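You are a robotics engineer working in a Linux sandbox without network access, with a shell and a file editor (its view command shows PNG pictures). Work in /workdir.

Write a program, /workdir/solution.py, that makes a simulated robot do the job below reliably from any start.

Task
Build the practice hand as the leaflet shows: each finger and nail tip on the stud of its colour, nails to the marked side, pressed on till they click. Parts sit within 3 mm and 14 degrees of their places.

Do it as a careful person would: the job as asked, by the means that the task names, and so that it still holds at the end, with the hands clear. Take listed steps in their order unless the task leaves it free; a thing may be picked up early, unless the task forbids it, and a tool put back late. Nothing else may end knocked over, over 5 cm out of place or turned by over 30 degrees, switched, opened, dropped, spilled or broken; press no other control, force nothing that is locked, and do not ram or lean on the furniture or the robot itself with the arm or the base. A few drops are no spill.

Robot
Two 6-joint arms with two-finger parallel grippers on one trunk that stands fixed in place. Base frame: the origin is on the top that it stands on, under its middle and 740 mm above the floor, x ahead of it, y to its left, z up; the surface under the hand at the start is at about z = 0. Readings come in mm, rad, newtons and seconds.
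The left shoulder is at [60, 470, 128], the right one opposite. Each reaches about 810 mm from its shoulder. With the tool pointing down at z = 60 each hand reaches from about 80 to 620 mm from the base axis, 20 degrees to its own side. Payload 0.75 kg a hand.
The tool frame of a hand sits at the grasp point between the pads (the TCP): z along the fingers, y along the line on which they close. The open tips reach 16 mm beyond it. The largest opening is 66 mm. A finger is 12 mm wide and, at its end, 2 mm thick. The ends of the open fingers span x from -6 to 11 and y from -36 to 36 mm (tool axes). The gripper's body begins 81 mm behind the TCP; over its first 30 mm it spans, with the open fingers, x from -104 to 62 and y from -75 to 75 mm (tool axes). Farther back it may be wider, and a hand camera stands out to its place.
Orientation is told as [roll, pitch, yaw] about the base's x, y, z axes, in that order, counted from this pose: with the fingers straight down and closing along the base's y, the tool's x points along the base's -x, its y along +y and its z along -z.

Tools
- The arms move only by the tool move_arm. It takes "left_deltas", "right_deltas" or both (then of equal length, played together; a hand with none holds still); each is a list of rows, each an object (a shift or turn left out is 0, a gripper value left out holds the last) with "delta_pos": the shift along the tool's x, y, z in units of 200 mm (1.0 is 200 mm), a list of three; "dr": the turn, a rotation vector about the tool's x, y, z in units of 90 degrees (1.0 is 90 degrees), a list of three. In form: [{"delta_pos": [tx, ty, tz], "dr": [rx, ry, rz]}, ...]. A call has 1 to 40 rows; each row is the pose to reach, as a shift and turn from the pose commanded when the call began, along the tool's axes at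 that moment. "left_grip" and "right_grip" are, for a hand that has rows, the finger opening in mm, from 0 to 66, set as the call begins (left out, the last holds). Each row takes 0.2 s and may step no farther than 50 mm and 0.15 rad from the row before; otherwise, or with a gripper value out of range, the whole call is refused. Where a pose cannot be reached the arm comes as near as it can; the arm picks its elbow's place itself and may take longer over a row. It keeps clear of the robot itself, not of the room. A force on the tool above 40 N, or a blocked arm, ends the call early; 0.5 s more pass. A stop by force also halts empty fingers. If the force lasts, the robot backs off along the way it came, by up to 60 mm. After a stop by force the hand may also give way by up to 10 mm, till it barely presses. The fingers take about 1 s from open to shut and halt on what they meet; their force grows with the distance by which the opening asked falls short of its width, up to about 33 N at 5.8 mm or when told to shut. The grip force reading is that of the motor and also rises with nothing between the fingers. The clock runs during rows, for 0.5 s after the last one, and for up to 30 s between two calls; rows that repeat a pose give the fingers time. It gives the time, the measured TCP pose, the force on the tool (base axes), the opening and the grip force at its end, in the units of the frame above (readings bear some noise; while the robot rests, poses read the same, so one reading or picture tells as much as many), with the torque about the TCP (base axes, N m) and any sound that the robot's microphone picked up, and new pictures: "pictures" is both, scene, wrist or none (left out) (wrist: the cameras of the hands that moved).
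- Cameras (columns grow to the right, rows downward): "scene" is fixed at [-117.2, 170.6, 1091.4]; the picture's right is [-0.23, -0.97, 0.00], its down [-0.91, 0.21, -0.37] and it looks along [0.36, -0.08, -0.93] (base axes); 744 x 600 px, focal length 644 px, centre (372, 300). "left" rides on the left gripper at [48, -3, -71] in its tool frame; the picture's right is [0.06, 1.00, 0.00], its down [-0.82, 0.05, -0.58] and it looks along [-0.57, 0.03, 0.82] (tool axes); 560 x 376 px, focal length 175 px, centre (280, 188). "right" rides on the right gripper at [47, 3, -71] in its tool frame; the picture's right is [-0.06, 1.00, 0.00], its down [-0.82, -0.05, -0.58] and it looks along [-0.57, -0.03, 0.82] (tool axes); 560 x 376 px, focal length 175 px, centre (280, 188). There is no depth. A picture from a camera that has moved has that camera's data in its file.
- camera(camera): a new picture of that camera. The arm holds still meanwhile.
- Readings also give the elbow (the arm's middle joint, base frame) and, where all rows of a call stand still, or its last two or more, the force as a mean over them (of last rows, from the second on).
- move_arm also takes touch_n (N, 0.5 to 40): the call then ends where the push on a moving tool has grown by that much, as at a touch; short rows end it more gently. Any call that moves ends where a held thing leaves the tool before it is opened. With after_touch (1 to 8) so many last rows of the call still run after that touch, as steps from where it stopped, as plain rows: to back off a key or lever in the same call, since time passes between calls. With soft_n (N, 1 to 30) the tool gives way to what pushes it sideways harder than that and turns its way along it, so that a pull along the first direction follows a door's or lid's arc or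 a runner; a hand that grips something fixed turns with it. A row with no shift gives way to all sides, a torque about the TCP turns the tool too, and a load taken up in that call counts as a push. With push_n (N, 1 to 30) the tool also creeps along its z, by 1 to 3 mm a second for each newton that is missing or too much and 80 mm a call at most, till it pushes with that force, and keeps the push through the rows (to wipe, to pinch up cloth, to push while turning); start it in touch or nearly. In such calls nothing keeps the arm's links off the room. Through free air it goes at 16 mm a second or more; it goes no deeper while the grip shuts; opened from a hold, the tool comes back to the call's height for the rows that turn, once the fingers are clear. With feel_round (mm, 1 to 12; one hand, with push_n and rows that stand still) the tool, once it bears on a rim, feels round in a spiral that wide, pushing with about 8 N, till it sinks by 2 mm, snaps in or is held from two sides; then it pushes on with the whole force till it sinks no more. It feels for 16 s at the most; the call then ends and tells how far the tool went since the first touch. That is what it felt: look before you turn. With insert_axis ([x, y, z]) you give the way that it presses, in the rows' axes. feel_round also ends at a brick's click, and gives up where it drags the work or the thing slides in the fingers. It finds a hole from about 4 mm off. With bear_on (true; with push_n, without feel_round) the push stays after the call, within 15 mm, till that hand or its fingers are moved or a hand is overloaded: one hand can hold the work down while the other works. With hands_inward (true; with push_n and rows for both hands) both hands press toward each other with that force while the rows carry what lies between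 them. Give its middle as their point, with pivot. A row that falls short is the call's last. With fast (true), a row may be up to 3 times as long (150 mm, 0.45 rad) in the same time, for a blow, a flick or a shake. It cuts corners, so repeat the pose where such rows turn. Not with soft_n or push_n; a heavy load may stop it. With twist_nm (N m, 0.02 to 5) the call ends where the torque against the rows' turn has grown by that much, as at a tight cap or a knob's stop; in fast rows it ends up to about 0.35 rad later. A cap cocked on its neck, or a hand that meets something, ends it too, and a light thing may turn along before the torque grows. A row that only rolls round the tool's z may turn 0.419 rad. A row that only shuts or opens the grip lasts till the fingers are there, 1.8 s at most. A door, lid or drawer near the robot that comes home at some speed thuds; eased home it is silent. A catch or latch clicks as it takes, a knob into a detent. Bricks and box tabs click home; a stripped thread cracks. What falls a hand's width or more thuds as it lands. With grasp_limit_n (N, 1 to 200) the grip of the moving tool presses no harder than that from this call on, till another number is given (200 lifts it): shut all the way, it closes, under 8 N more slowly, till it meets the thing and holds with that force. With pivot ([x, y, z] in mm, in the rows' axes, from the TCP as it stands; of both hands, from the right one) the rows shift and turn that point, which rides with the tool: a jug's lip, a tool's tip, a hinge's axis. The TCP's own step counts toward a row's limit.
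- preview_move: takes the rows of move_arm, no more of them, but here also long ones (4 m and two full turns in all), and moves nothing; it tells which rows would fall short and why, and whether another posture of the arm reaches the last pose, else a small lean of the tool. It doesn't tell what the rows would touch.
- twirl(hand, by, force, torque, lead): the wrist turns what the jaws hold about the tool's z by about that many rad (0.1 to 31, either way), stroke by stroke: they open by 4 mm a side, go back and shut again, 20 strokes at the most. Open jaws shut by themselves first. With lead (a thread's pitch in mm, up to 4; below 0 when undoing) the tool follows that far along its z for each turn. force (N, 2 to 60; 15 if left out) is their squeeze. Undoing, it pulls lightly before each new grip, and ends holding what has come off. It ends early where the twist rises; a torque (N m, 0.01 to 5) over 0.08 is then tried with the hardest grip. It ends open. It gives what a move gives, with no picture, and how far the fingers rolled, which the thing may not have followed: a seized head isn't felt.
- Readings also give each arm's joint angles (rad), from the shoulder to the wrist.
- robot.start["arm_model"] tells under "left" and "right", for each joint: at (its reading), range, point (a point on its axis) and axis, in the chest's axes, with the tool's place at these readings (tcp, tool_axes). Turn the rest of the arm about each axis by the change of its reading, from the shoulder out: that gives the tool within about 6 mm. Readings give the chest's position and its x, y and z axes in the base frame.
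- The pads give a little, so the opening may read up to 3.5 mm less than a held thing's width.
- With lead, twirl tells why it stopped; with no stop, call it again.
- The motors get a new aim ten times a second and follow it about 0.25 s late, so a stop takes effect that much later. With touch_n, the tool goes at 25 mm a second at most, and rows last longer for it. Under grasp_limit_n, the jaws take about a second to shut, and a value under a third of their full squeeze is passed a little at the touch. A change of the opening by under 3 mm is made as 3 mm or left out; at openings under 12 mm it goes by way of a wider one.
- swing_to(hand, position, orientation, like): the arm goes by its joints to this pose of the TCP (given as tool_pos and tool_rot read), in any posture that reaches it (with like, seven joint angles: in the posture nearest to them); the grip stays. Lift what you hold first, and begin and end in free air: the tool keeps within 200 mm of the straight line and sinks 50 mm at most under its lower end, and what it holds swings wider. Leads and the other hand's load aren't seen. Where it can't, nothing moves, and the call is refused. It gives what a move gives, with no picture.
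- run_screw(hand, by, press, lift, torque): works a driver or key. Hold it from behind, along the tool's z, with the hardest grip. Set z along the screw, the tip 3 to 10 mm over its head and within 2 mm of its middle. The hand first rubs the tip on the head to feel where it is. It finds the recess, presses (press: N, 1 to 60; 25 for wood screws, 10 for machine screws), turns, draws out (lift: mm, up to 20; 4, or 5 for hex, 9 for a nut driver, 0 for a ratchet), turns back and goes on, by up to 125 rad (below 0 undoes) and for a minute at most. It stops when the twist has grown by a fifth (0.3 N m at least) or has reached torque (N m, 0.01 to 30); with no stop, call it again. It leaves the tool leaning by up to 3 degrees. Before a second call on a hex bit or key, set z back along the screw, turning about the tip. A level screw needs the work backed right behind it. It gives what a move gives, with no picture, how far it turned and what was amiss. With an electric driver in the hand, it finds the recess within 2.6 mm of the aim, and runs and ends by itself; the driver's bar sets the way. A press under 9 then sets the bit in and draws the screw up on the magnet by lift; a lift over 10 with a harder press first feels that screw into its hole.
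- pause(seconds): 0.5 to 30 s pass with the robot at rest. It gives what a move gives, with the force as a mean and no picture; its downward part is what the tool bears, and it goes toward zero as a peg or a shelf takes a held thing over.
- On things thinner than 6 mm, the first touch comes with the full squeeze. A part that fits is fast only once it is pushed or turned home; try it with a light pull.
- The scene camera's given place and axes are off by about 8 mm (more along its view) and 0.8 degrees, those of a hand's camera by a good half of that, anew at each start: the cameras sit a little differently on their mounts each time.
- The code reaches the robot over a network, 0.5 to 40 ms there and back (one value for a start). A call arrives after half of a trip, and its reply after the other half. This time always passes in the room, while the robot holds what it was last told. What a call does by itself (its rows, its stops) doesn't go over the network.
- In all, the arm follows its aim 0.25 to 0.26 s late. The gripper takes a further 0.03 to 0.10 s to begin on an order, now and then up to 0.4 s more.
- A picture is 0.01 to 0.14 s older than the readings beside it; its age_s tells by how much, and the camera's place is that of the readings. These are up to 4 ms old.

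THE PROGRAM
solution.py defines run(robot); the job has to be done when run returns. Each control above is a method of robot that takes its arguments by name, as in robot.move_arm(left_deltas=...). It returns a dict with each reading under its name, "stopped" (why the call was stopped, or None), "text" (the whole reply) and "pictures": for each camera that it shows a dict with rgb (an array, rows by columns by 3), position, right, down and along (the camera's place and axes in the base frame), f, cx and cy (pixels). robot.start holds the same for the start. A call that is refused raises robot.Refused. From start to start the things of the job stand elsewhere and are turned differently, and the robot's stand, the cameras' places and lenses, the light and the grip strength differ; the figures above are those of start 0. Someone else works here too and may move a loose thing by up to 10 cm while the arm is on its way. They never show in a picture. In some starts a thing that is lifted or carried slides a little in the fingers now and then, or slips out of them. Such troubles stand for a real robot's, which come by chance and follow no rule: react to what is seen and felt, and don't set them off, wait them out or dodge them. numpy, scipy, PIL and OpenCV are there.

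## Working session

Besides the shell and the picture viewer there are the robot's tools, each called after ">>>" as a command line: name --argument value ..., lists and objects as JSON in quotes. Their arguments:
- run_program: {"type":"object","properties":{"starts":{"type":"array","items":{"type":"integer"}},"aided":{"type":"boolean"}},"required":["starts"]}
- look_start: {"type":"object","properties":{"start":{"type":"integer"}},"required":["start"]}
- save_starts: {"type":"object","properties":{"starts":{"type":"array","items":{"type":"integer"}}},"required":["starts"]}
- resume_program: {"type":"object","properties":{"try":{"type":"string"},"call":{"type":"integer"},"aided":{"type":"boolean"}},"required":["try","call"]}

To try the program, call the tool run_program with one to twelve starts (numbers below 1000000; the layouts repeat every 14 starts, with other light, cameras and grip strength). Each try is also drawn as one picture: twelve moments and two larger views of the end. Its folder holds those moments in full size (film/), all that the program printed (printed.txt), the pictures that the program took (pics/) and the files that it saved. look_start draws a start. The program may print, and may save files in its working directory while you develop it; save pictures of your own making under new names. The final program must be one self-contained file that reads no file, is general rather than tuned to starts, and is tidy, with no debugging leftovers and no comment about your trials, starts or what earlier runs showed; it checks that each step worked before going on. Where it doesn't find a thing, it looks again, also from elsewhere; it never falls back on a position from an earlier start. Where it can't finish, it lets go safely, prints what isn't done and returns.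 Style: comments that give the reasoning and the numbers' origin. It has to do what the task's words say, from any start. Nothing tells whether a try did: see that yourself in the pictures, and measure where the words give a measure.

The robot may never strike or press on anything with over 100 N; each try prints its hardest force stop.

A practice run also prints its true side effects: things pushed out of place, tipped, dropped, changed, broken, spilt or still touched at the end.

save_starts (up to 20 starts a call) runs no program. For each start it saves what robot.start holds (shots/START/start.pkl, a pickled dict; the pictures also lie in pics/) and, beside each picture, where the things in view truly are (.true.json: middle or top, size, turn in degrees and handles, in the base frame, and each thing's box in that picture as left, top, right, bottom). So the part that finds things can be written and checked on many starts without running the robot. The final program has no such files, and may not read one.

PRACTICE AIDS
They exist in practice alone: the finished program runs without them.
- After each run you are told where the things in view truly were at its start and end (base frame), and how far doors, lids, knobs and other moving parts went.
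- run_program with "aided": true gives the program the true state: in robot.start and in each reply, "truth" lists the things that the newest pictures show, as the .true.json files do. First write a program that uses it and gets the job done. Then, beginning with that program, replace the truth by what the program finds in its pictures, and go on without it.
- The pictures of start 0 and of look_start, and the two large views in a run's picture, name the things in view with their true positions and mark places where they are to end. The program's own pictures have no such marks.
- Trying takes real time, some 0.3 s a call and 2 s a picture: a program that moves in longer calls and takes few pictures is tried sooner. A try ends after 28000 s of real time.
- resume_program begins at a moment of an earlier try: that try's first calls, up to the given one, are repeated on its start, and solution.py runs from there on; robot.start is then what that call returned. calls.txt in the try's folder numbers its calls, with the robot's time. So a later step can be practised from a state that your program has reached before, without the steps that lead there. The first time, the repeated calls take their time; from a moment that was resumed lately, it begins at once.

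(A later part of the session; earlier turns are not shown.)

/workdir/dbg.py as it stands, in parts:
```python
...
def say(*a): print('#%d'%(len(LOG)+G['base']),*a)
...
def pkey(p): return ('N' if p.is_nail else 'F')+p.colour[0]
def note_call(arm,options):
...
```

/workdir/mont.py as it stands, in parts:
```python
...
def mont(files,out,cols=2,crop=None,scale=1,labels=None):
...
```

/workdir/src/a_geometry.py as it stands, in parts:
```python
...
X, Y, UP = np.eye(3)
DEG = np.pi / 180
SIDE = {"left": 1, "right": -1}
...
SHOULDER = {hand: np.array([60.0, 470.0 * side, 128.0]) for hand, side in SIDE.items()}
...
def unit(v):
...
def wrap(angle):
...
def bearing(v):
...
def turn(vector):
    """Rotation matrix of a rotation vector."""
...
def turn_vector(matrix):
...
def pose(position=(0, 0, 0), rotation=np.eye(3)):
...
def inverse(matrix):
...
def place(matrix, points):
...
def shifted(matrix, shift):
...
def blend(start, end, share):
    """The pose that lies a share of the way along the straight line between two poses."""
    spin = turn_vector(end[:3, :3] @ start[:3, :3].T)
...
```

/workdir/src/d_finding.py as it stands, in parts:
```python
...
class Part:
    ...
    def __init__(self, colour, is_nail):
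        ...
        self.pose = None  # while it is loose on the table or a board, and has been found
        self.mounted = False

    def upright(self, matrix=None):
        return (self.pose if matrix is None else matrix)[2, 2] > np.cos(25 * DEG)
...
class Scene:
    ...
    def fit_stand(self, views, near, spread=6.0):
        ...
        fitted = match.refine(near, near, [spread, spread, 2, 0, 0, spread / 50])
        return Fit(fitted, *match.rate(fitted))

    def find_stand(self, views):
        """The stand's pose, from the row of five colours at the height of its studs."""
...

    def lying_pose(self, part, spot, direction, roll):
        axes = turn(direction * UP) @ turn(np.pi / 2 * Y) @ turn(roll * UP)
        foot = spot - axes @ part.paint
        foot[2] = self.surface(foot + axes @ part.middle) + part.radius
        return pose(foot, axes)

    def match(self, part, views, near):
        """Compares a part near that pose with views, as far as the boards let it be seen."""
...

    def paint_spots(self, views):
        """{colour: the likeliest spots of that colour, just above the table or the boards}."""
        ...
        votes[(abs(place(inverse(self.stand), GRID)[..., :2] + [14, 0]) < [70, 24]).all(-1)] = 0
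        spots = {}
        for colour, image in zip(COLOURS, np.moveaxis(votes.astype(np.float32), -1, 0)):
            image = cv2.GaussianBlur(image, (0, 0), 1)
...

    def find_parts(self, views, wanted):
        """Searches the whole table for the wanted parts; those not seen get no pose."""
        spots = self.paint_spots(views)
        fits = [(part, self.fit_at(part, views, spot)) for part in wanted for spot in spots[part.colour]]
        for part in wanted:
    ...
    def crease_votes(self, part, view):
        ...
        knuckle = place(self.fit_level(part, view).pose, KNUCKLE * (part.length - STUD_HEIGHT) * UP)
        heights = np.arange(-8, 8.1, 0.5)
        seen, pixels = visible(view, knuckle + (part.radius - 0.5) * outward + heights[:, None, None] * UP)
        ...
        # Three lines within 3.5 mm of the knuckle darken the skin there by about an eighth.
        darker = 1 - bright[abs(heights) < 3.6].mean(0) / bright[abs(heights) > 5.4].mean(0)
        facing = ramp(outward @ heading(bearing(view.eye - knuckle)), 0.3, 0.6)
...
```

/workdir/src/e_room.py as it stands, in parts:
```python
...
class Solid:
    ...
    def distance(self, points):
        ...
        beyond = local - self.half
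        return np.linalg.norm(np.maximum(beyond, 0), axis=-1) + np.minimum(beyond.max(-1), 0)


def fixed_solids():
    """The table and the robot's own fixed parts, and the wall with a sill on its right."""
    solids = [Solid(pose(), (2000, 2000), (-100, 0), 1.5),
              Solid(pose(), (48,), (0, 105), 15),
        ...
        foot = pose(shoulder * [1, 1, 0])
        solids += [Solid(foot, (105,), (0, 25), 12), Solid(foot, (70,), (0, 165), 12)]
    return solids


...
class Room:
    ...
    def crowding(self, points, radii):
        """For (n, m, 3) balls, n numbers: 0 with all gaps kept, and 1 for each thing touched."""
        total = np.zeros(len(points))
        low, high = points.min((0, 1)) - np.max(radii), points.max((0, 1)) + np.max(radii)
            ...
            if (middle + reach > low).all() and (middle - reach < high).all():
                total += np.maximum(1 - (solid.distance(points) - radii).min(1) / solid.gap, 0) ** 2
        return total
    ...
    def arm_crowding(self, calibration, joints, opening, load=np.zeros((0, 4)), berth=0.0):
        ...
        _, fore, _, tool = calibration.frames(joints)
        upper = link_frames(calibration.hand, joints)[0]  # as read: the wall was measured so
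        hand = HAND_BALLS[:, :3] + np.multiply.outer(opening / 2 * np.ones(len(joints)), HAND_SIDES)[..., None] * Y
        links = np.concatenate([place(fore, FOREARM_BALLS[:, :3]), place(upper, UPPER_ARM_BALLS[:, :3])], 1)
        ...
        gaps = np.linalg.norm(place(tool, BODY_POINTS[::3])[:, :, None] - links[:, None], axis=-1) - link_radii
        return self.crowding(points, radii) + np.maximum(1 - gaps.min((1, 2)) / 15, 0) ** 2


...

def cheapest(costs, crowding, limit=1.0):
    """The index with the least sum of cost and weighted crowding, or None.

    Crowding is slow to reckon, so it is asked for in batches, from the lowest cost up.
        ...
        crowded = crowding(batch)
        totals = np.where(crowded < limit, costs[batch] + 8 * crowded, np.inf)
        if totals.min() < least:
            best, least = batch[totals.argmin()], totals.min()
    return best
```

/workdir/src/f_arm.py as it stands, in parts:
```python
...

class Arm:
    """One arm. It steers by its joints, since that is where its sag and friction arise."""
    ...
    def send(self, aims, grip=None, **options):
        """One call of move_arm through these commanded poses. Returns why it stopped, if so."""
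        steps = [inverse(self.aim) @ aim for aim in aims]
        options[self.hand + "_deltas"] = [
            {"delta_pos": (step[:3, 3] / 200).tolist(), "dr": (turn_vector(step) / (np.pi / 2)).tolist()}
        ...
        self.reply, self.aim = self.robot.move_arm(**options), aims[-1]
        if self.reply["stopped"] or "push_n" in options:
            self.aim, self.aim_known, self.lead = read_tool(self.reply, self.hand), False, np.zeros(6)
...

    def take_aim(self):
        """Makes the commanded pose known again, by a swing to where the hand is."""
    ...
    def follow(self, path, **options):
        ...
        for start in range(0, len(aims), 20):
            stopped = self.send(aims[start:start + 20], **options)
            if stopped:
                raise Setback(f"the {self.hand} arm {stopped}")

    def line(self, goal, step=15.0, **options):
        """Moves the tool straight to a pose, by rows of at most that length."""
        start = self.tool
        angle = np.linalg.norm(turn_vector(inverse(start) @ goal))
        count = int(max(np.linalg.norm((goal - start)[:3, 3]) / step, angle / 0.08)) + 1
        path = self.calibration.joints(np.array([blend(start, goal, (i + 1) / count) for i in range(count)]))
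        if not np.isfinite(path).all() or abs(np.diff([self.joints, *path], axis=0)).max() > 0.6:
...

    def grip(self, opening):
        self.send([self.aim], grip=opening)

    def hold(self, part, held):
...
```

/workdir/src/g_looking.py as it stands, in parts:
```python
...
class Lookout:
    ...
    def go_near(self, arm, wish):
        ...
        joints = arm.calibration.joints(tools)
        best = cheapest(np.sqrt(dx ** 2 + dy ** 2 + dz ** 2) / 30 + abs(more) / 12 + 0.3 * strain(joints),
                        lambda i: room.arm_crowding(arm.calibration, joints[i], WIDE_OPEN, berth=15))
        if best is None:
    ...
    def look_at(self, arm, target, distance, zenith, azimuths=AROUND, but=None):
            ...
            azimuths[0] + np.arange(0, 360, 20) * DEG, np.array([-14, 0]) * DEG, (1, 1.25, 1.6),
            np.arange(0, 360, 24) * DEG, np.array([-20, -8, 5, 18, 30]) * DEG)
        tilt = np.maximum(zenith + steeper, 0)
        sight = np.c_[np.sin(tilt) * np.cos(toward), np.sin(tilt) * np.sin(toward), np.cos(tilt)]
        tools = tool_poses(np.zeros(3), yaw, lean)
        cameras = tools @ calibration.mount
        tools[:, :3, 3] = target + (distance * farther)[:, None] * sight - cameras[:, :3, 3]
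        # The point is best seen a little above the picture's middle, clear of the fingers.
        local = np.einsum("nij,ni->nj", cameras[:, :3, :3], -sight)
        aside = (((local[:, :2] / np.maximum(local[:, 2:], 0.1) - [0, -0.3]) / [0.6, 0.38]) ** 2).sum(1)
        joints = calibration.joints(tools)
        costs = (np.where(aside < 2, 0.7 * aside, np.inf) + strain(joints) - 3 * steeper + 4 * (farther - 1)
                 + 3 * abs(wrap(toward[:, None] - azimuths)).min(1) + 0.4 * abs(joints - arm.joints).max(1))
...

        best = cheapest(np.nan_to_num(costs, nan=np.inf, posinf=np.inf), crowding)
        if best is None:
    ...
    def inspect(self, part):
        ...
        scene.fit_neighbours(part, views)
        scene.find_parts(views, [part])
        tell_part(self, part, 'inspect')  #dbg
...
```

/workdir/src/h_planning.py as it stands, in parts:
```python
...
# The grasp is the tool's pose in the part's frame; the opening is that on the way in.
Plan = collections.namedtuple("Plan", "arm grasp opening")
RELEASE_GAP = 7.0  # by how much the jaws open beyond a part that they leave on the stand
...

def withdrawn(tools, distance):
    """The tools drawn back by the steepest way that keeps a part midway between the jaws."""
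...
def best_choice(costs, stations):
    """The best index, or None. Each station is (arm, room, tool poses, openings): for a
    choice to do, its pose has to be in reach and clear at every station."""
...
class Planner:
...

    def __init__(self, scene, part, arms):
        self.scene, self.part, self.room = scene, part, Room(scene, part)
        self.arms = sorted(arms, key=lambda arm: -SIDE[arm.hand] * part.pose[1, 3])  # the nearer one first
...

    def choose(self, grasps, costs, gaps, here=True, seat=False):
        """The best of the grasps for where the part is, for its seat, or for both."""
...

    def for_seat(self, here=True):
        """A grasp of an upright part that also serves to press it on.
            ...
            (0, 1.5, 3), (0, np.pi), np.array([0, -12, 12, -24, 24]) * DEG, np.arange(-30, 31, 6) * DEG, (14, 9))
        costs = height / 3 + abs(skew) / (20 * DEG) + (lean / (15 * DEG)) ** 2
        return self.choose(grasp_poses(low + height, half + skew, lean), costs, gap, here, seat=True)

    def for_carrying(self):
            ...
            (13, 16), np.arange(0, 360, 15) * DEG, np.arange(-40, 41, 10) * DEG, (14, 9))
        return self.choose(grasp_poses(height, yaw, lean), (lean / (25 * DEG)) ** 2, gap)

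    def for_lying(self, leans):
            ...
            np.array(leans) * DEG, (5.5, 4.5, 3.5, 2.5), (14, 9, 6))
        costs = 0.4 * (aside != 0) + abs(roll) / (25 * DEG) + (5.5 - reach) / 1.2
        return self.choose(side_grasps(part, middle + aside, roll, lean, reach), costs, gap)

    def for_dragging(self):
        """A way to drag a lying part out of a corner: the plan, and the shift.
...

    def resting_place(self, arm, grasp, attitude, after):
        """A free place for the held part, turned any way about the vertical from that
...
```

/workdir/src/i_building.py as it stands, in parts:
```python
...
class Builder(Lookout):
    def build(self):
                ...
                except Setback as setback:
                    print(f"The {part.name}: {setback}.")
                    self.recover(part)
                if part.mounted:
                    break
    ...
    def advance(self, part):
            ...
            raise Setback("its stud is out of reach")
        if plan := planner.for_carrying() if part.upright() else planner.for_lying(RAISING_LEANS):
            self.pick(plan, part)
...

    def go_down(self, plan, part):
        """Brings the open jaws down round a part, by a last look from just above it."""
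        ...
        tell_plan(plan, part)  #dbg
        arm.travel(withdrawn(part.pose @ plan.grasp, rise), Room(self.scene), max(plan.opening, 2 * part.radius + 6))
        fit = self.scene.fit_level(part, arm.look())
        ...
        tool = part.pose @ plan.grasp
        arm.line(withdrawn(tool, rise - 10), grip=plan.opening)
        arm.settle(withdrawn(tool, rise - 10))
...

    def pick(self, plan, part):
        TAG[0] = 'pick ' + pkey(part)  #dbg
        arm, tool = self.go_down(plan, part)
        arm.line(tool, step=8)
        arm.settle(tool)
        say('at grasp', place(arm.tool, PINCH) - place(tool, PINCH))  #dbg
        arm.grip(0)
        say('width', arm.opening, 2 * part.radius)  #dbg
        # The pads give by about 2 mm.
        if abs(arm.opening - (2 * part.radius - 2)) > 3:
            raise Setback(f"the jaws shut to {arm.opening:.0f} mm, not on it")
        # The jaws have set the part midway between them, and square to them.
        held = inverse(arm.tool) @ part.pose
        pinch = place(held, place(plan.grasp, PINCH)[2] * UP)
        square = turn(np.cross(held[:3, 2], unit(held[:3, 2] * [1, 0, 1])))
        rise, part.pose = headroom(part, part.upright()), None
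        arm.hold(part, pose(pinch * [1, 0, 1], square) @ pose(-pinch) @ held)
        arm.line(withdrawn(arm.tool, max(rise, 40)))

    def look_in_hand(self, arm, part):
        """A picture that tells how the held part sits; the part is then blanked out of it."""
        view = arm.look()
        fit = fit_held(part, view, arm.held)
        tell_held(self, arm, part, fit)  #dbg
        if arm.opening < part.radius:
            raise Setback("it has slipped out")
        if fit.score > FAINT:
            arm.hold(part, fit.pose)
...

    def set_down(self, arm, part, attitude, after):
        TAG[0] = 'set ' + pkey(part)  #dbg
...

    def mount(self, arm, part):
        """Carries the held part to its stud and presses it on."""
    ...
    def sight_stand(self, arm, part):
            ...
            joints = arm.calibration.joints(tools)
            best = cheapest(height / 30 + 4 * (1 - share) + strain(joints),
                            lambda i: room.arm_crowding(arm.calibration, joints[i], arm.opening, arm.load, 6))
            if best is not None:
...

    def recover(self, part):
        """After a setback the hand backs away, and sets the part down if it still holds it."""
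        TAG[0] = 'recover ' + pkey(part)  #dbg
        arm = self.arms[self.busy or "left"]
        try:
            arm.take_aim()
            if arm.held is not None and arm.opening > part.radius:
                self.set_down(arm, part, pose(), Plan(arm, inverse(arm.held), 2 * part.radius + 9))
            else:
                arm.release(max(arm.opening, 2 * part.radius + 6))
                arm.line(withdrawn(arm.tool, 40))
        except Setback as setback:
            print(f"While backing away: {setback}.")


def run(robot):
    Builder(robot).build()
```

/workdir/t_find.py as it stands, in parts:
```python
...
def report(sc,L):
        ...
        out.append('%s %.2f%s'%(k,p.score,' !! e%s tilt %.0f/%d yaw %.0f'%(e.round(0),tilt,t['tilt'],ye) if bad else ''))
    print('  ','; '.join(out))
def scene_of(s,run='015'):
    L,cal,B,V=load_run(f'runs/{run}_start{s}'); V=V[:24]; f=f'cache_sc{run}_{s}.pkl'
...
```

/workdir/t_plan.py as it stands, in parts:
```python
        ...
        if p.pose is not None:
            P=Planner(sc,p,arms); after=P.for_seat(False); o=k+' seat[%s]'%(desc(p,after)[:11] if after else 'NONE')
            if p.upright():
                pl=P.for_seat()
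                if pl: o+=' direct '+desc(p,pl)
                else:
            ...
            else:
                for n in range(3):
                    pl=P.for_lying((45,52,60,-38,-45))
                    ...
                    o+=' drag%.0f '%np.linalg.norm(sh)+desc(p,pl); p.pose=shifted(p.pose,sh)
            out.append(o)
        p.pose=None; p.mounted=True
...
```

```bash
cd /workdir; export OMP_NUM_THREADS=1 OPENBLAS_NUM_THREADS=1; cat > /tmp/t.py <<'E'
import sys; sys.path.insert(0,'/workdir')
from t_prev import *
np.set_printoptions(precision=0,suppress=True,linewidth=200)
def near(h,q):
    up,fore,wr,tool=link_frames(h,q); S=SHOULDER[h]
    col=Solid(pose(S*[1,1,0]),(70,),(0,165),12); P=place(tool,HAND_BALLS[:,:3]+15*HAND_SIDES[:,None]*Y); d=col.distance(P)-HAND_BALLS[:,3]; i=d.argmin()
    r=P[i]-S*[1,1,0]; return np.r_[d[i],HAND_BALLS[i,:3],np.hypot(*r[:2]),r[2],bearing(r)*SIDE[h]/DEG,wrap(bearing(r)-q[0])/DEG]
Bd=np.array([near(*x) for x in bad if min(feats(*x)[3:5])>45]); Gd=np.array([near(*x) for x in good[5::6]])
print(Bd[np.argsort(-Bd[:,0])][:25]); print(Gd[np.argsort(Gd[:,0])][:25])
im=np.full((500,1500,3),255,np.uint8)
for k,(h,q) in enumerate(good):
    up,fore,wr,tool=link_frames(h,q); P=(place(tool,HAND_BALLS[:-4,:3]+15*HAND_SIDES[:-4,None]*Y)-SHOULDER[h]*[1,1,0])*[1,SIDE[h],1]
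    for j,(a,b) in enumerate(((0,50),(50,110),(110,190))):
        Q=P[(P[:,2]>a)&(P[:,2]<b)&(abs(P[:,:2])<160).all(1)]; im[(250-1.5*Q[:,0]).astype(int),(500*j+250-1.5*Q[:,1]).astype(int)]=0
for j in range(3):
    for r in (70,105): cv2.circle(im,(500*j+250,250),int(1.5*r),(255,0,0))
mont([im],'v/a.png',cols=1)
E
python3 /tmp/t.py
```

```text
Counter({'ok': 387, "the arm would meet the robot's body": 233})
[[  43.   14.  -10.    0.  113.   62.  -41.   19.]
 [  43.   10.    4.   12.  113.   54.  -44.  -22.]
 [  43.   10.   -4.   12.  113.   34.  -38.   19.]
 [  40.    9.   -2.   16.  110.   77.  -55.   19.]
 [  40.   62.   11.  -71.  112.  165.  -42.    1.]
 [  40.    9.   -2.   16.  110.   39.  -15.   21.]
 [  39.   29.   30.  -42.  110.  116.  -18.   -7.]
 [  37.   20.   75.  -83.  111.   83.  -30.  -22.]
 [  37.   -2.    0.   16.  107.   70.  -90.  -12.]
 [  37.    9.   -2.   16.  107.   38.  -65.  -15.]
 [  36.   29.  -30.  -42.  107.  126.    7.    6.]
 [  36.  -20.  -75.  -71.  109.  102.  -24.    1.]
 [  36.    9.    2.   16.  106.   83.  -58.   -8.]
 [  36.  -20.   75.  -95.  109.   88.  -40.  -28.]
 [  35.  -20.  -75.  -95.  109.   81.  -55.   29.]
 [  35.    9.   -2.   16.  105.   35.  -88.   -2.]
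 [  34.    9.    2.   16.  104.   19.  -26.  -17.]
 [  33.   62.  -11.  -71.  103.  179.  -43.   -6.]
 [  33.   29.  -30.  -42.  104.  131.  -49.   -3.]
 [  33.  -26.  -26.  -30.  103.  142.  -25.   -2.]
 [  32.   20.   75.  -71.  105.  103. -136.    4.]
 [  32.   17.  -17.  -12.  102.   72.  -96.   16.]
 [  30.   29.   30.  -42.  101.  138.  -65.  -12.]
 [  30.   62.   11.  -71.  100.  177.  -14.  -16.]
 [  29.   62.  -11.  -71.  102.  142.  -83.    3.]]
[[ -34.   62.  -11. -105.   35.  134.  -34.    6.]
 [ -34.    0.   75.  -83.   39.  133.  -78.   -4.]
 [ -33.  -20.   75.  -71.   39.  128.  -23.  -21.]
 [ -33.   62.  -11.  -71.   39.  126. -100.  -44.]
 [ -29.   20.  -75.  -95.   41.  140.  -66.  -24.]
 [ -28.   62.  -11. -105.   46.  136. -104.   31.]
 [ -26.  -20.  -75.  -95.   44.  143.  -64.   32.]
 [ -22.   20.  -75.  -71.   51.  140.  -97.  -37.]
 [ -22.    0.   75.  -83.   51.  144.  -39.  -26.]
 [ -21.   62.  -11. -105.   52.  140.  -27.    1.]
 [ -20.   62.   11.  -71.   32.  147.  -40.    9.]
 [ -20.   62.  -11.  -71.   49.  147.  -60.    5.]
 [ -20.  -20.   75.  -95.   54.  140.  -76.   16.]
 [ -19.   62.  -11. -105.   54.  124.  -67.  -33.]
 [ -19.   62.   11.  -71.   28.  148. -113.    5.]
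 [ -19.  -20.   75.  -71.   48.  149. -117.   12.]
 [ -18.   20.   75.  -71.   55.  142.  -67.   14.]
 [ -18.  -30.   30.  -42.   53.  133.  -43.  -28.]
 [ -18.  -86.   22.  -95.   56.  147. -104.   65.]
 [ -18.   20.   75.  -95.   56.  146.  -93.   23.]
 [ -16.    0.  -75.  -71.   54.  151.  -19.   -1.]
 [ -16.   20.   75.  -71.   57.  143.  -86.    7.]
 [ -16.   62.   11. -105.   58.  148.  -85.    3.]
 [ -16.   20.  -75.  -71.   57.  148. -116.   -8.]
 [ -15.   20.  -23.  -24.   55.  145.  -68.   31.]]
```

View /workdir/v/a.png

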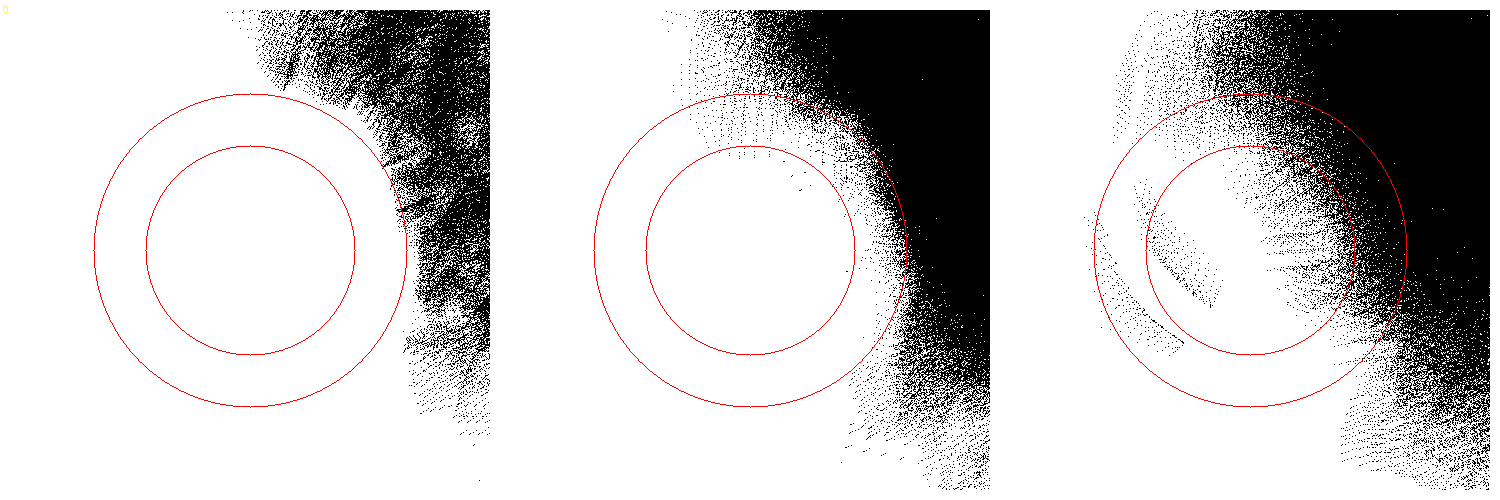

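```bash
cd /workdir; export OMP_NUM_THREADS=1 OPENBLAS_NUM_THREADS=1; cat > /tmp/t.py <<'E'
import sys; sys.path.insert(0,'/workdir')
from t_prev import *
from scipy.optimize import minimize
np.set_printoptions(precision=1,suppress=True,linewidth=200)
def pts(h,q): return (place(link_frames(h,q)[3],HAND_BALLS[:-4,:3]+15*HAND_SIDES[:-4,None]*Y)-SHOULDER[h]*[1,1,0])*[1,SIDE[h],1]
Bq=[x for x in bad if min(feats(*x)[3:5])>30]; Gq=good[5::6]
PB=np.array([pts(*x) for x in Bq]); PG=np.array([pts(*x) for x in Gq]); PG=PG[np.hypot(PG[...,0],PG[...,1]).min(1)<150]
def dist(P,x,kind):
    r=np.hypot(P[...,0]-x[3],P[...,1]-x[4]); z=P[...,2]
    if kind=='cyl': a=r-x[0]+x[2]*z/50; b=z-x[1]; return (np.hypot(np.maximum(a,0),np.maximum(b,0))+np.minimum(np.maximum(a,b),0)).min(1)
    if kind=='sph': return (np.hypot(r,z-x[1])-x[0]).min(1)
for kind,x0 in(('cyl',[108,88,0,0,0]),('sph',[112,40,0,0,0])):
    f=lambda x:np.log1p(np.exp(dist(PB,x,kind)/2)).sum()+np.log1p(np.exp(-dist(PG,x,kind)/2)).sum()
    r=minimize(f,np.array(x0)+.5,method='Powell',options=dict(xtol=.1,ftol=.01)); print(kind,r.x,r.fun)
    db,dg=dist(PB,r.x,kind),dist(PG,r.x,kind); print(' bad',np.sort(db)[::-1][:20]); print(' good',np.sort(dg)[:20])
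    for i in np.argsort(-db)[:8]: print('   ',np.array(feats(*Bq[i])).round(),Bq[i][1].round(2))
E
python3 /tmp/t.py
```

```text
Counter({'ok': 387, "the arm would meet the robot's body": 233})
cyl [103.5  83.   -1.9   4.5   1.1] 329.24856673081354
 bad [65.6 21.6 21.3 17.7  8.   7.4  7.   7.   6.9  5.8  5.5  5.4  5.2  5.1  5.1  5.   4.9  4.8  4.7  4.2]
 good [-8.2 -7.9 -6.6 -6.5 -6.2 -6.1 -5.8 -4.6 -4.5 -4.4 -3.7 -3.6 -3.6 -3.3 -3.3 -3.2 -3.2 -3.  -3.  -2.8]
    [-16.  71. 124. 437. 450. 289. 119.  37. 239. 217. 100.] [-1.5 -0.9  1.  -0.3  1.9 -0.5]
    [-17.  18.  80. 321. 345. 393. 120.  57. 186. 153. 106.] [-0.1 -0.8  1.1  0.5  1.6  0.6]
    [-19.  21.  79. 290. 309. 431. 112.  55. 165. 163.  27.] [-2.5 -1.3  1.2  0.6  1.5 -1.5]
    [-20.  32.  76. 210. 226. 307. 131.  54. 216. 153. 151.] [-1.8 -0.6  1.   0.3  1.6  0.3]
    [-22.  14.  66. 315. 339. 423. 118.  65. 186. 151. 108.] [-0.2 -0.8  1.1 -0.5  1.5 -1.1]
    [-22.  13.  65. 245. 263. 333. 131.  59. 189. 142. 125.] [ 1.9 -0.7  1.1 -0.5  1.6 -0.6]
    [-29.   2.  62. 252. 273. 386. 161.  72. 152. 133.  73.] [-1.7 -1.   1.3  0.6  1.1  1.2]
    [-23.  -2.  62. 294. 314. 418. 119.  54. 147. 140.  44.] [ 0.7 -1.2  1.3  0.2  1.  -2.6]
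sph [102.7  28.    0.5  10.8 -11.3] 469.6364286383223
 bad [31.2 15.8 14.4 12.5 10.5 10.4  9.7  9.7  9.4  9.3  8.9  8.4  8.1  8.1  7.5  7.3  7.1  6.5  6.4  6.2]
 good [-20.6 -18.2 -15.1 -14.7 -14.1 -13.6 -13.2 -12.7 -12.6 -10.2  -9.6  -9.4  -9.2  -9.   -8.8  -7.8  -7.2  -7.1  -7.1  -6.9]
    [-16.  71. 124. 437. 450. 289. 119.  37. 239. 217. 100.] [-1.5 -0.9  1.  -0.3  1.9 -0.5]
    [-19.  21.  79. 290. 309. 431. 112.  55. 165. 163.  27.] [-2.5 -1.3  1.2  0.6  1.5 -1.5]
    [ -5.  40.  50. 227. 235. 328. 156.  61. 211. 153. 145.] [-2.3 -0.6  1.1  0.3  1.3 -1.5]
    [ 25.  65.  45. 170. 194. 273. 191.  77. 204.  81. 187.] [-2.1 -0.2  1.1  0.7  1.1  0.5]
    [  6.  47.  45. 221. 227. 333. 160.  49. 189.  72. 175.] [-2.6 -0.2  1.1  0.7  1.2 -2.2]
    [ 26.  55.  34. 204. 223. 280. 174.  70. 222. 124. 184.] [-2.1 -0.4  1.   0.3  1.2  0.3]
    [  8.  58.  57. 238. 252. 286. 151.  53. 233. 138. 187.] [ 1.4 -0.4  1.  -0.3  1.4  1.7]
    [-24.  12.  61. 278. 277. 431. 148.  70. 162. 159.  29.] [ 1.9 -1.3  1.2 -0.2  1.2  0.4]
```

```bash
cd /workdir; python3 - <<'E'
def edit(f,*pairs):
    s=open('src/'+f).read()
    for a,b in pairs:
        if isinstance(a,tuple): i=s.index(a[0]); j=s.index(a[1],i) if a[1] else len(s); s=s[:i]+b+s[j:]
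        else:
            assert a in s,(f,a); s=s.replace(a,b)
    open('src/'+f,'w').write(s)
open('ed.py','w').write('''def edit(f,*pairs):
    s=open('/workdir/src/'+f).read()
    for a,b in pairs:
        if isinstance(a,tuple): i=s.index(a[0]); j=s.index(a[1],i) if a[1] else len(s); s=s[:i]+b+s[j:]
        else:
            assert a in s,(f,a); s=s.replace(a,b)
    open('/workdir/src/'+f,'w').write(s)
''')
edit('e_room.py',
("        solids += [Solid(foot, (105,), (0, 25), 12), Solid(foot, (70,), (0, 165), 12)]\n    return solids\n",
"""        solids += [Solid(foot, (98,), (0, 25), 8), Solid(foot, (60,), (0, 165), 12)]
    return solids


# The robot itself keeps the hand, as its motors read it, out of this drum (from preview_move).
BASE_DRUMS = {hand: Solid(pose(shoulder * [1, 1, 0]), (108,), (0, 86), 10) for hand, shoulder in SHOULDER.items()}
"""),
("        upper = link_frames(calibration.hand, joints)[0]  # as read: the wall was measured so\n","        upper, _, _, as_read = link_frames(calibration.hand, joints)  # the wall was measured so\n"),
("        return self.crowding(points, radii) + np.maximum(1 - gaps.min((1, 2)) / 15, 0) ** 2\n",
"""        own = np.maximum(1 - gaps.min((1, 2)) / 15, 0) ** 2
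        return self.crowding(points, radii) + own + BASE_DRUMS[calibration.hand].crowding(place(as_read, hand), 0)
"""),
("""        return np.linalg.norm(np.maximum(beyond, 0), axis=-1) + np.minimum(beyond.max(-1), 0)
""","""        return np.linalg.norm(np.maximum(beyond, 0), axis=-1) + np.minimum(beyond.max(-1), 0)

    def crowding(self, points, radii):
        \"\"\"For (n, m, 3) balls, n numbers: 0 where the gap is kept, and 1 at a touch.\"\"\"
        return np.maximum(1 - (self.distance(points) - radii).min(1) / self.gap, 0) ** 2
"""),
('''        """For (n, m, 3) balls, n numbers: 0 with all gaps kept, and 1 for each thing touched."""\n''',''),
("total += np.maximum(1 - (solid.distance(points) - radii).min(1) / solid.gap, 0) ** 2","total += solid.crowding(points, radii)"),
('''def cheapest(costs, crowding, limit=1.0):
    """The index with the least sum of cost and weighted crowding, or None.
''','''def cheapest(costs, crowding):
    """The index with the least sum of cost and weighted crowding (or None), and that sum.
'''),("crowded < limit","crowded < 1"),("totals.min()\n    return best","totals.min()\n    return best, least"))
edit('f_arm.py',
(("        steps = [inverse(self.aim) @ aim","        options[self.hand + \"_deltas\"]"),'''        steps = []
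        for start, end in zip([self.aim, *aims], aims):
            count = rows_between(start, end, 45, 0.14)
            steps += [inverse(self.aim) @ blend(start, end, (i + 1) / count) for i in range(count)]
'''),
(("        if self.reply[\"stopped\"] or","    def take_aim"),'''        stopped = self.reply["stopped"] or ("fell short" if "out of reach" in self.reply["text"] else None)
        if stopped or "push_n" in options:
            self.aim, self.aim_known, self.lead = read_tool(self.reply, self.hand), False, np.zeros(6)
        note_call(self, options)  #dbg
        if stopped and "push_n" not in options:
            raise Setback(f"the {self.hand} arm {stopped}")

'''),
('poses. Returns why it stopped, if so."""','poses."""'),
(("            stopped = self.send(aims[start","    def line("),"            self.send(aims[start:start + 20], **options)\n\n"),
(("        angle = np.linalg.norm(turn_vector(inverse(start)","        path = self.calibration.joints"),"        count = rows_between(start, goal, step, 0.08)\n"),
("class Arm:",'''def rows_between(start, end, length, angle):
    """How many rows of at most that length and angle lead from one pose to another."""
    step = inverse(start) @ end
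    return int(max(np.linalg.norm(step[:3, 3]) / length, np.linalg.norm(turn_vector(step)) / angle)) + 1


class Arm:'''),
('''    def grip(self, opening):
        self.send([self.aim], grip=opening)
''','''    def grip(self, opening, squeeze=200):
        self.send([self.aim], grip=opening, grasp_limit_n=squeeze)
'''))
edit('g_looking.py',
("        best = cheapest(np.sqrt","        best, _ = cheapest(np.sqrt"),
("                        lambda i: room.arm_crowding(arm.calibration, joints[i], WIDE_OPEN, berth=15))","                           lambda i: room.arm_crowding(arm.calibration, joints[i], WIDE_OPEN, berth=15))"),
("        best = cheapest(np.nan","        best, _ = cheapest(np.nan"),
("np.arange(0, 360, 24) * DEG, np.array([-20, -8, 5, 18, 30]) * DEG)","np.arange(0, 360, 20) * DEG, np.arange(-30, 46, 12.5) * DEG)"),
("tools = tool_poses(np.zeros(3), yaw, lean)\n        cameras","tools = tool_poses(np.zeros(3), toward + yaw, lean)\n        cameras"),
(("        # The point is best seen","        joints = calibration.joints(tools)\n        costs"),'''        # The point is to show near the picture's middle, above the fingers or between them.
        local = np.einsum("nij,ni->nj", cameras[:, :3, :3], -sight)
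        right, down = (local[:, :2] / np.maximum(local[:, 2:], 0.1)).T
        aside = (right / 0.6) ** 2 + ((down + 0.35) / 0.32) ** 2
        aside[(abs(right) > 0.1) & (down > 0.3 * abs(right) - 0.48)] = np.inf
'''),
("        scene.find_parts(views, [part])","        scene.find_parts(views, [part], middle)"))
edit('d_finding.py',
("        darker = 1 - bright[abs(heights) < 3.6].mean(0) / bright[abs(heights) > 5.4].mean(0)","        darker = 1 - bright[heights < 3.3].mean(0) / bright[heights > 5].mean(0)"),
("heights = np.arange(-8, 8.1, 0.5)","heights = np.arange(-3, 8.1, 0.5)"),
("    def paint_spots(self, views):","    def paint_spots(self, views, around):"),
("        spots = {}\n","""        for solid in BASE_DRUMS.values():
            votes[solid.distance(GRID + 40 * UP) < -12] = 0
        if around is not None:
            votes[np.linalg.norm(GRID - around, axis=-1) > 140] = 0
        spots = {}
"""),
(('    def find_parts(self','        fits = [(part, self.fit_at'),'''    def find_parts(self, views, wanted, around=None):
        """Searches the table, or just round a point, for parts; those not seen get no pose."""
        spots = self.paint_spots(views, around)
'''))
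edit('h_planning.py',
('Plan = collections.namedtuple("Plan", "arm grasp opening")','Plan = collections.namedtuple("Plan", "arm grasp opening cost")'),
('''def withdrawn(''','''def endwise(grasp):
    """Whether a grasp closes along the part's axis."""
    return abs(grasp[2, 1]) > 0.7


def withdrawn('''),
('"""The best index, or None. Each','"""The best index (or None) and its cost. Each'),
(('    def choose(self','    def for_seat'),'''    def choose(self, grasps, costs, openings, here=True, seat=False):
        """The best of the grasps for where the part is, for its seat, or for both."""
        part = self.part
        costs = costs + self.chance.uniform(0, self.failures, len(costs))
        for arm in self.arms:
            stations = self.visit(arm, part.pose @ grasps, openings, part.upright()) if here else []
            if seat:
                stations += self.visit(arm, self.scene.stand @ part.seat @ grasps, 2 * part.radius + RELEASE_GAP, True)
            best, cost = best_choice(costs, stations)
            if best is not None:
                return Plan(arm, grasps[best], openings[best], cost)
        return None

'''),
('''    def __init__(self, scene, part, arms):
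''','''    def __init__(self, scene, part, arms=()):
        # After failures the costs are shaken up, so that the same thing is not tried again.
        self.failures, self.chance = part.failures, np.random.default_rng(part.failures)
'''),
("        costs = height / 3 + abs(skew) / (20 * DEG) + (lean / (15 * DEG)) ** 2\n        return self.choose(grasp_poses(low + height, half + skew, lean), costs, gap, here, seat=True)",
"        costs = height / 3 + abs(skew) / (20 * DEG) + (lean / (15 * DEG)) ** 2 + 14 / gap\n        return self.choose(grasp_poses(low + height, half + skew, lean), costs, 2 * self.part.radius + gap, here, True)"),
("(lean / (25 * DEG)) ** 2, gap)","(lean / (25 * DEG)) ** 2 + 14 / gap,\n                           2 * self.part.radius + gap)"),
("(5.5 - reach) / 1.2\n","(5.5 - reach) / 1.2 + 14 / gap\n"),
("lean, reach), costs, gap)","lean, reach), costs, 2 * part.radius + gap)"),
(('    def for_dragging','    def resting_place'),'''    def for_ends(self):
        """A grasp of a lying part by its two ends, for where its sides leave no room."""
        part = self.part
        lean, flip, aside, deeper = combinations(
            np.arange(-40, 41, 8) * DEG, (1, -1), (0, -2, 2, -4, 4), (2, 1, 0, -1))
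        grasps = _joint(2, bearing(part.pose[2, :3]) + lean, part.middle) @ _joint(0, flip * np.pi / 2, 0)
        grasps = grasps @ pose(rotation=turn(-np.pi / 2 * Y)) @ _joint(2, 0 * lean, np.c_[aside, 0 * aside, deeper] - PINCH)
        opening = min(part.length + 14, WIDE_OPEN)
        costs = abs(lean) / (25 * DEG) + (aside / 2.5) ** 2 + (2 - deeper) / 2 + 14 / (opening - part.length)
        return self.choose(grasps, costs, np.full(len(costs), opening))

'''),
(('    def resting_place',None),'''    def resting_place(self, arm, upright, after):
        """A free place to stand or lay the held part, where the next plan can take it up."""
        part, scene, grasp = self.part, self.scene, inverse(arm.held)
        x, y = combinations(np.arange(-20, 380, 18), np.arange(-380, 381, 18))
        spots = np.c_[x, y, 0 * x].astype(float)
        spots[:, 2] = scene.surface(spots)
        extent, edge = part.radius if upright else part.length / 2, scene.beyond_boards(spots)
        holes = np.linalg.norm((spots[:, None] - scene.holes())[..., :2], axis=-1).min(1)
        # The arm is most at ease, from all sides, about 380 mm from its shoulder.
        costs = (((np.linalg.norm((spots - SHOULDER[arm.hand])[:, :2], axis=1) - 380) / 70) ** 2
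                 + np.linalg.norm(spots - arm.tool[:3, 3], axis=1) / 200 + (edge > 0))
        for other in scene.loose():
            costs += np.maximum(90 - np.linalg.norm(spots - place(other.pose, other.middle), axis=1), 0) / 15
        good = np.flatnonzero(((edge < -extent - 8) | (edge > extent + 30)) & (holes > HOLE_RADIUS + part.radius + 5)
                              & (self.room.free_space(spots + 60 * UP) > 35))
        k, yaw = combinations(good[np.argsort(costs[good])[:70]], np.arange(0, 360, 15) * DEG)
        # A part is laid down with the gripper straight above it.
        attitude = pose() if upright else pose((-part.length / 2, 0, part.radius - 0.7), turn(np.pi / 2 * Y)
                                               @ turn(-bearing(grasp[:3, 2]) * UP))
        places = _joint(2, yaw, spots[k]) @ attitude
        stations = self.visit(arm, places @ grasp, min(arm.opening + 16, WIDE_OPEN), upright)
        if after:
            stations += self.visit(after.arm, places @ after.grasp, after.opening, upright)
        elif not upright:
            raising = grasp_poses(*np.array([[part.length / 2], [bearing(grasp[:3, 2])], [60 * DEG], [3.0]]))
            stations += self.visit(arm, places @ raising, 2 * part.radius + 14, False)
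        best, _ = best_choice(costs[k], stations)
        return None if best is None else places[best]


'''))
edit('d_finding.py',("        self.mounted = False\n","        self.mounted, self.failures = False, 0\n"))
edit('i_building.py',
('''                    print(f"The {part.name}: {setback}.")
''','''                    print(f"The {part.name}: {setback}.")
                    part.failures += 1
'''),
(('        if plan := planner.for_carrying()','    def go_down'),'''        raising = planner.for_carrying() if part.upright() else planner.for_lying(RAISING_LEANS)
        plans = [raising]
        if not part.upright() and (raising is None or raising.cost > 5):
            # To move it first takes one more round, which is worth it if it lies in a tight spot.
            plans += [plan._replace(cost=plan.cost + 3)
                      for plan in (planner.for_lying(LIFTING_LEANS), planner.for_ends()) if plan]
        if not any(plans):
            raise Setback("there is no way to take hold of it")
        say('costs', [plan and round(plan.cost, 1) for plan in plans])  #dbg
        plan = min(filter(None, plans), key=lambda plan: plan.cost)
        self.pick(plan, part)
        self.set_down(plan.arm, part, plan is raising, after if plan is raising else None)

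'''),
("Room(self.scene), max(plan.opening, 2 * part.radius + 6))","Room(self.scene), plan.opening)"),
("        arm.line(withdrawn(tool, rise - 10), grip=plan.opening)","        arm.line(withdrawn(tool, rise - 10))"),
(('    def pick(self','    def look_in_hand'),'''    def pick(self, plan, part):
        TAG[0] = 'pick ' + pkey(part)  #dbg
        arm, tool = self.go_down(plan, part)
        arm.line(tool, step=8)
        say('down', place(arm.tool, PINCH) - place(tool, PINCH), arm.reply[arm.hand + '_force'])  #dbg
        if np.linalg.norm(place(arm.tool, PINCH) - place(tool, PINCH)) > 6:
            raise Setback("the jaws did not get down round it")
        arm.settle(tool)
        say('at grasp', place(arm.tool, PINCH) - place(tool, PINCH), arm.reply[arm.hand + '_force'])  #dbg
        # The pads give by about 2 mm. End to end, they may meet a nail tip's dome or its point.
        if endwise(plan.grasp):
            arm.grip(0, squeeze=10)
            least, most, middle = part.length - (18 if part.is_nail else 5), part.length + 2, part.middle
        else:
            arm.grip(0)
            least, most, middle = 2 * part.radius - 5.5, 2 * part.radius + 1, place(plan.grasp, PINCH)[2] * UP
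        say('width', arm.opening, least, most)  #dbg
        if not least < arm.opening < most:
            raise Setback(f"the jaws shut to {arm.opening:.0f} mm, not on it")
        # The jaws have set the part midway between them, and square to them.
        held = inverse(arm.tool) @ part.pose
        middle, square = place(held, middle), turn(np.cross(held[:3, 2], plan.grasp[2, :3]) * [1, 0, 1])
        rise, part.pose = headroom(part, part.upright()), None
        arm.hold(part, pose(middle * [1, 0, 1], square) @ pose(-middle) @ held)
        arm.line(withdrawn(arm.tool, max(rise, 40)))

'''),
(('    def set_down(self','    def mount('),'''    def set_down(self, arm, part, upright, after=None):
        TAG[0] = 'set ' + pkey(part)  #dbg
        planner = Planner(self.scene, part)
        target = planner.resting_place(arm, upright, after)
        if target is None:
            raise Setback("there is no place to set it down")
        say('target', target[:3, 3])  #dbg
        arm.travel(shifted(target @ inverse(arm.held), 30 * UP), Room(self.scene))
        if upright:
            self.look_in_hand(arm, part)
        tool = target @ inverse(arm.held)
        arm.line(shifted(tool, 5 * UP))
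        arm.settle(shifted(tool, 5 * UP), arm.held[:3, 3])
        # The arm is soft: aimed a little too deep, it sets the part down with a few newtons.
        arm.line(shifted(tool, -1.5 * UP), step=3)
        say('down', place(arm.tool, arm.held[:3, 3]) - target[:3, 3], arm.reply[arm.hand + '_force'])  #dbg
        arm.release(arm.opening + 16)
        part.pose = target
        arm.line(withdrawn(arm.tool, headroom(part, upright)))

'''),
("            best = cheapest(height","            best, _ = cheapest(height"),
("                            lambda i: room.arm_crowding(arm.calibration, joints[i], arm.opening, arm.load, 6))","                               lambda i: room.arm_crowding(arm.calibration, joints[i], arm.opening, arm.load, 6))"),
(('    def recover(self','def run('),'''    def recover(self, part):
        """After a setback the hand backs away, and sets the part down if it still holds it."""
        TAG[0] = 'recover ' + pkey(part)  #dbg
        arm = self.arms[self.busy or "left"]
        for upright in (True, False):
            try:
                arm.take_aim()
                if arm.held is None or arm.opening < part.radius:
                    arm.release(max(arm.opening, 2 * part.radius + 6))
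                    return arm.line(withdrawn(arm.tool, 40))
                return self.set_down(arm, part, upright)
            except Setback as setback:
                print(f"While backing away: {setback}.")


'''))
s=open('t_plan.py').read()
i=s.index("                for n in range(3):"); j=s.index("            out.append(o)")
s=s[:i]+'''                for name,pl in (('up',P.for_lying(RAISING_LEANS)),('lay',P.for_lying(LIFTING_LEANS)),('end',P.for_ends())):
                    if pl:
                        pl.arm.held=inverse(pl.grasp); pl.arm.opening=p.length-2 if name=='end' else 2*p.radius-2
                        R=P.resting_place(pl.arm,name=='up',after if name=='up' else None)
                        o+=' | %s %.1f %s%s'%(name,pl.cost,pl.arm.hand[0],'' if R is not None else ' NOPLACE')
                        if name=='up' and pl.cost<5: break
'''+s[j:]
open('t_plan.py','w').write(s)
E
export OMP_NUM_THREADS=1 OPENBLAS_NUM_THREADS=1; python3 - <<'E'
from dev import *
g=(_joint(2,np.array([0.3,0.3]),0)@_joint(0,np.array([1,-1])*np.pi/2,0))@pose(rotation=turn(-np.pi/2*Y)); print(g[:,:3,:3])
E
python3 t_plan.py 0 1 3 8 2 > /tmp/a.txt 2>&1 & python3 t_plan.py 5 11 13 9 12 >/tmp/b.txt; wait; cat /tmp/a.txt /tmp/b.txt | sed 's/seat\[[^]]*\]//' | grep -v direct | tr '\n' ';' | sed 's/;   /; /g; s/;\([0-9]\)/\n\1/g'
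```

```text
   Fb  | end 12.4 l; Fp  | up 3.7 l; Nr  | lay 4.6 r; Ny ; Ng ; Nb  | up 1.0 r; Np  | lay 7.8 r
1 138 Fr  | up 8.2 l | lay 8.2 l | end 5.1 l; Fy  | end 3.6 l; Fg  | up 3.5 l; Fb  | up 3.3 l; Fp  | end 5.8 l; Nr  | end 7.6 r; Ny  | lay 1.0 r; Ng  | up 2.8 r; Nb  | lay 4.4 l
3 105 Fr ; Fb  | up 7.9 l | lay 5.8 l | end 2.8 l; Nr  | up 4.7 r; Ny ; Ng  | up 11.3 r | lay 3.5 r; Nb  | lay 1.0 r; Np ;Traceback (most recent call last):;  File "/workdir/t_plan.py", line 20, in <module>;  if pl and after: o+=' '+str(P.resting_place(pl.arm,pl.grasp,pose(),after) is not None);                              ~~~~~~~~~~~~~~~^^^^^^^^^^^^^^^^^^^^^^^^^^^^^^;TypeError: Planner.resting_place() takes 4 positional arguments but 5 were given
5 120 Fr  | end 4.7 l; Fy  | lay 5.3 l | end 2.4 l; Fg  | end 5.7 l; Fb  | up 3.1 l; Fp  | lay 4.5 l; Nr  | lay 12.6 r | end 2.7 r; Ny  | end 5.1 r; Ng  | end 6.9 r; Np  | up 4.5 r
11 150 Fr  | up 4.0 l; Fy  | end 9.2 l; Fg  | lay 6.1 l | end 8.4 l; Fb  | end 5.5 l; Fp  | up 3.0 l; Ny  | up 5.5 r | lay 1.0 r | end 2.5 r; Nb  | end 2.5 r; Np  | lay 2.5 r
13 59 Fr  | up 8.1 l | lay 9.1 l; Fp  | end 3.9 l; Nr  | up 4.7 r; Ny ; Ng  | up 1.0 r; Np  | end 8.7 r; Fp ; Nr ; Ny ; Ng  | lay 2.0 r | end 1.0 r; Nb ; Np ; Fy  | end 3.8 l; Fb  | lay 10.6 l | end 2.8 l; Ng  | lay 2.1 r | end 1.8 r; Np ;Traceback (most recent call last):
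  File "<stdin>", line 2, in <module>
NameError: name '_joint' is not defined
```

```bash
cd /workdir; python3 - <<'E'
from ed import edit
edit('d_finding.py',
(('    def lying_pose(','    def match('),'''    def lying_pose(self, part, spot, direction, roll):
        axes = turn(direction * UP) @ turn(np.pi / 2 * Y) @ turn(roll * UP)
        foot = spot - axes @ part.paint
        return part.laid_flat(pose(foot, axes), self.surface(foot + axes @ part.middle))

'''),
('''    def upright(self, matrix=None):''','''    def laid_flat(self, matrix, level):
        """That pose brought to rest on a level surface. A nail tip sinks forward by 9 degrees
        with its shell on top, and with its shell below it is propped up by 4."""
        shell_up = -matrix[2, 1] * self.is_nail
        dip = np.interp(shell_up, (-1, 0, 0.8), (-4, 0, 9)) * DEG + np.arcsin(matrix[2, 2])
        axes = turn(dip * unit(np.cross(UP, matrix[:3, 2]))) @ matrix[:3, :3]
        middle = np.r_[place(matrix, self.middle)[:2], level + self.radius - 0.3 - 1.2 * shell_up]
        return pose(middle - axes @ self.middle, axes)

    def upright(self, matrix=None):'''),
('''        return Fit(fitted, *match.rate(fitted))

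    def fit_level''','''        middle = place(fitted, part.middle)
        level = 0.0 if middle[2] < BOARD_TOP + 2 else self.surface(middle)
        if not part.upright(near) and middle[2] < level + part.radius + 4:
            flat, across = part.laid_flat(fitted, level), unit(np.cross(UP, fitted[:3, 2]))
            frame = pose(place(flat, part.middle), np.c_[across, np.cross(flat[:3, 2], across), flat[:3, 2]])
            fitted = part.laid_flat(match.refine(flat, frame, [spread, 0, spread, 0, 0.2, 0.7 * part.is_nail],
                                                 (1.5, 1.5, 0.7, 0.7)), level)
        return Fit(fitted, *match.rate(fitted))

    def fit_level'''))
s=open('t_plan.py').read()
s=s.replace("if pl and after: o+=' '+str(P.resting_place(pl.arm,pl.grasp,pose(),after) is not None)","if pl and after: pl.arm.held=inverse(pl.grasp); pl.arm.opening=16; o+=' '+str(P.resting_place(pl.arm,True,after) is not None)")
s=s.replace("o=k+' seat[%s]'%(desc(p,after)[:11] if after else 'NONE')","o=k+('' if after else ' NOSEAT')").replace("if pl: o+=' direct '+desc(p,pl)","if pl: o+=' D'").replace("'\\n   '.join(out)","'; '.join(out)").replace("' | %s","' %s")
open('t_plan.py','w').write(s)
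E
export OMP_NUM_THREADS=1 OPENBLAS_NUM_THREADS=1; (python3 t_find.py 0 1 2 3 5; python3 t_plan.py 0 1 2 3 5) > /tmp/a.txt 2>&1 &  python3 t_find.py 8 9 11 12 13;python3 t_plan.py 8 9 11 12 13; wait; cat /tmp/a.txt
```

```text
8 24 17   Fr 0.61; Fy 0.72; Fg 0.64; Fb 0.82; Fp 0.72; Nr 0.60; Ny 0.65; Ng 0.54; Nb 0.82; Np 0.64
9 24 13   Fr 0.88; Fy 0.49; Fg 0.46; Fb 0.93; Fp 0.88; Nr 0.77; Ny 0.47; Ng 0.62; Nb 0.68; Np 0.57
11 19 15   Fr 0.47; Fy 0.35; Fg 0.59; Fb 0.68; Fp 0.71 !! e[-1. -1. -4.] tilt 77/64 yaw 0; Nr 0.53; Ny 0.48 !! e[-1. -1.  1.] tilt 89/99 yaw 0; Ng MISSING; Nb 0.92 !! e[-1. -4. -0.] tilt 99/99 yaw 0; Np 0.44 !! e[1. 0. 1.] tilt 90/99 yaw 0
12 24 15   Fr 0.81; Fy 0.61; Fg 0.71; Fb 0.92; Fp 0.76; Nr 0.86; Ny 0.56; Ng 0.73; Nb 0.71; Np 0.71
13 24 14   Fr 0.32; Fy 0.73; Fg 0.31; Fb 0.85; Fp 0.70; Nr 0.63; Ny 0.73; Ng 0.80; Nb 0.45; Np 0.59
Still running in the background as job /tmp/bash_jobs.1000/cdec0d39123c (pid 3902).
```

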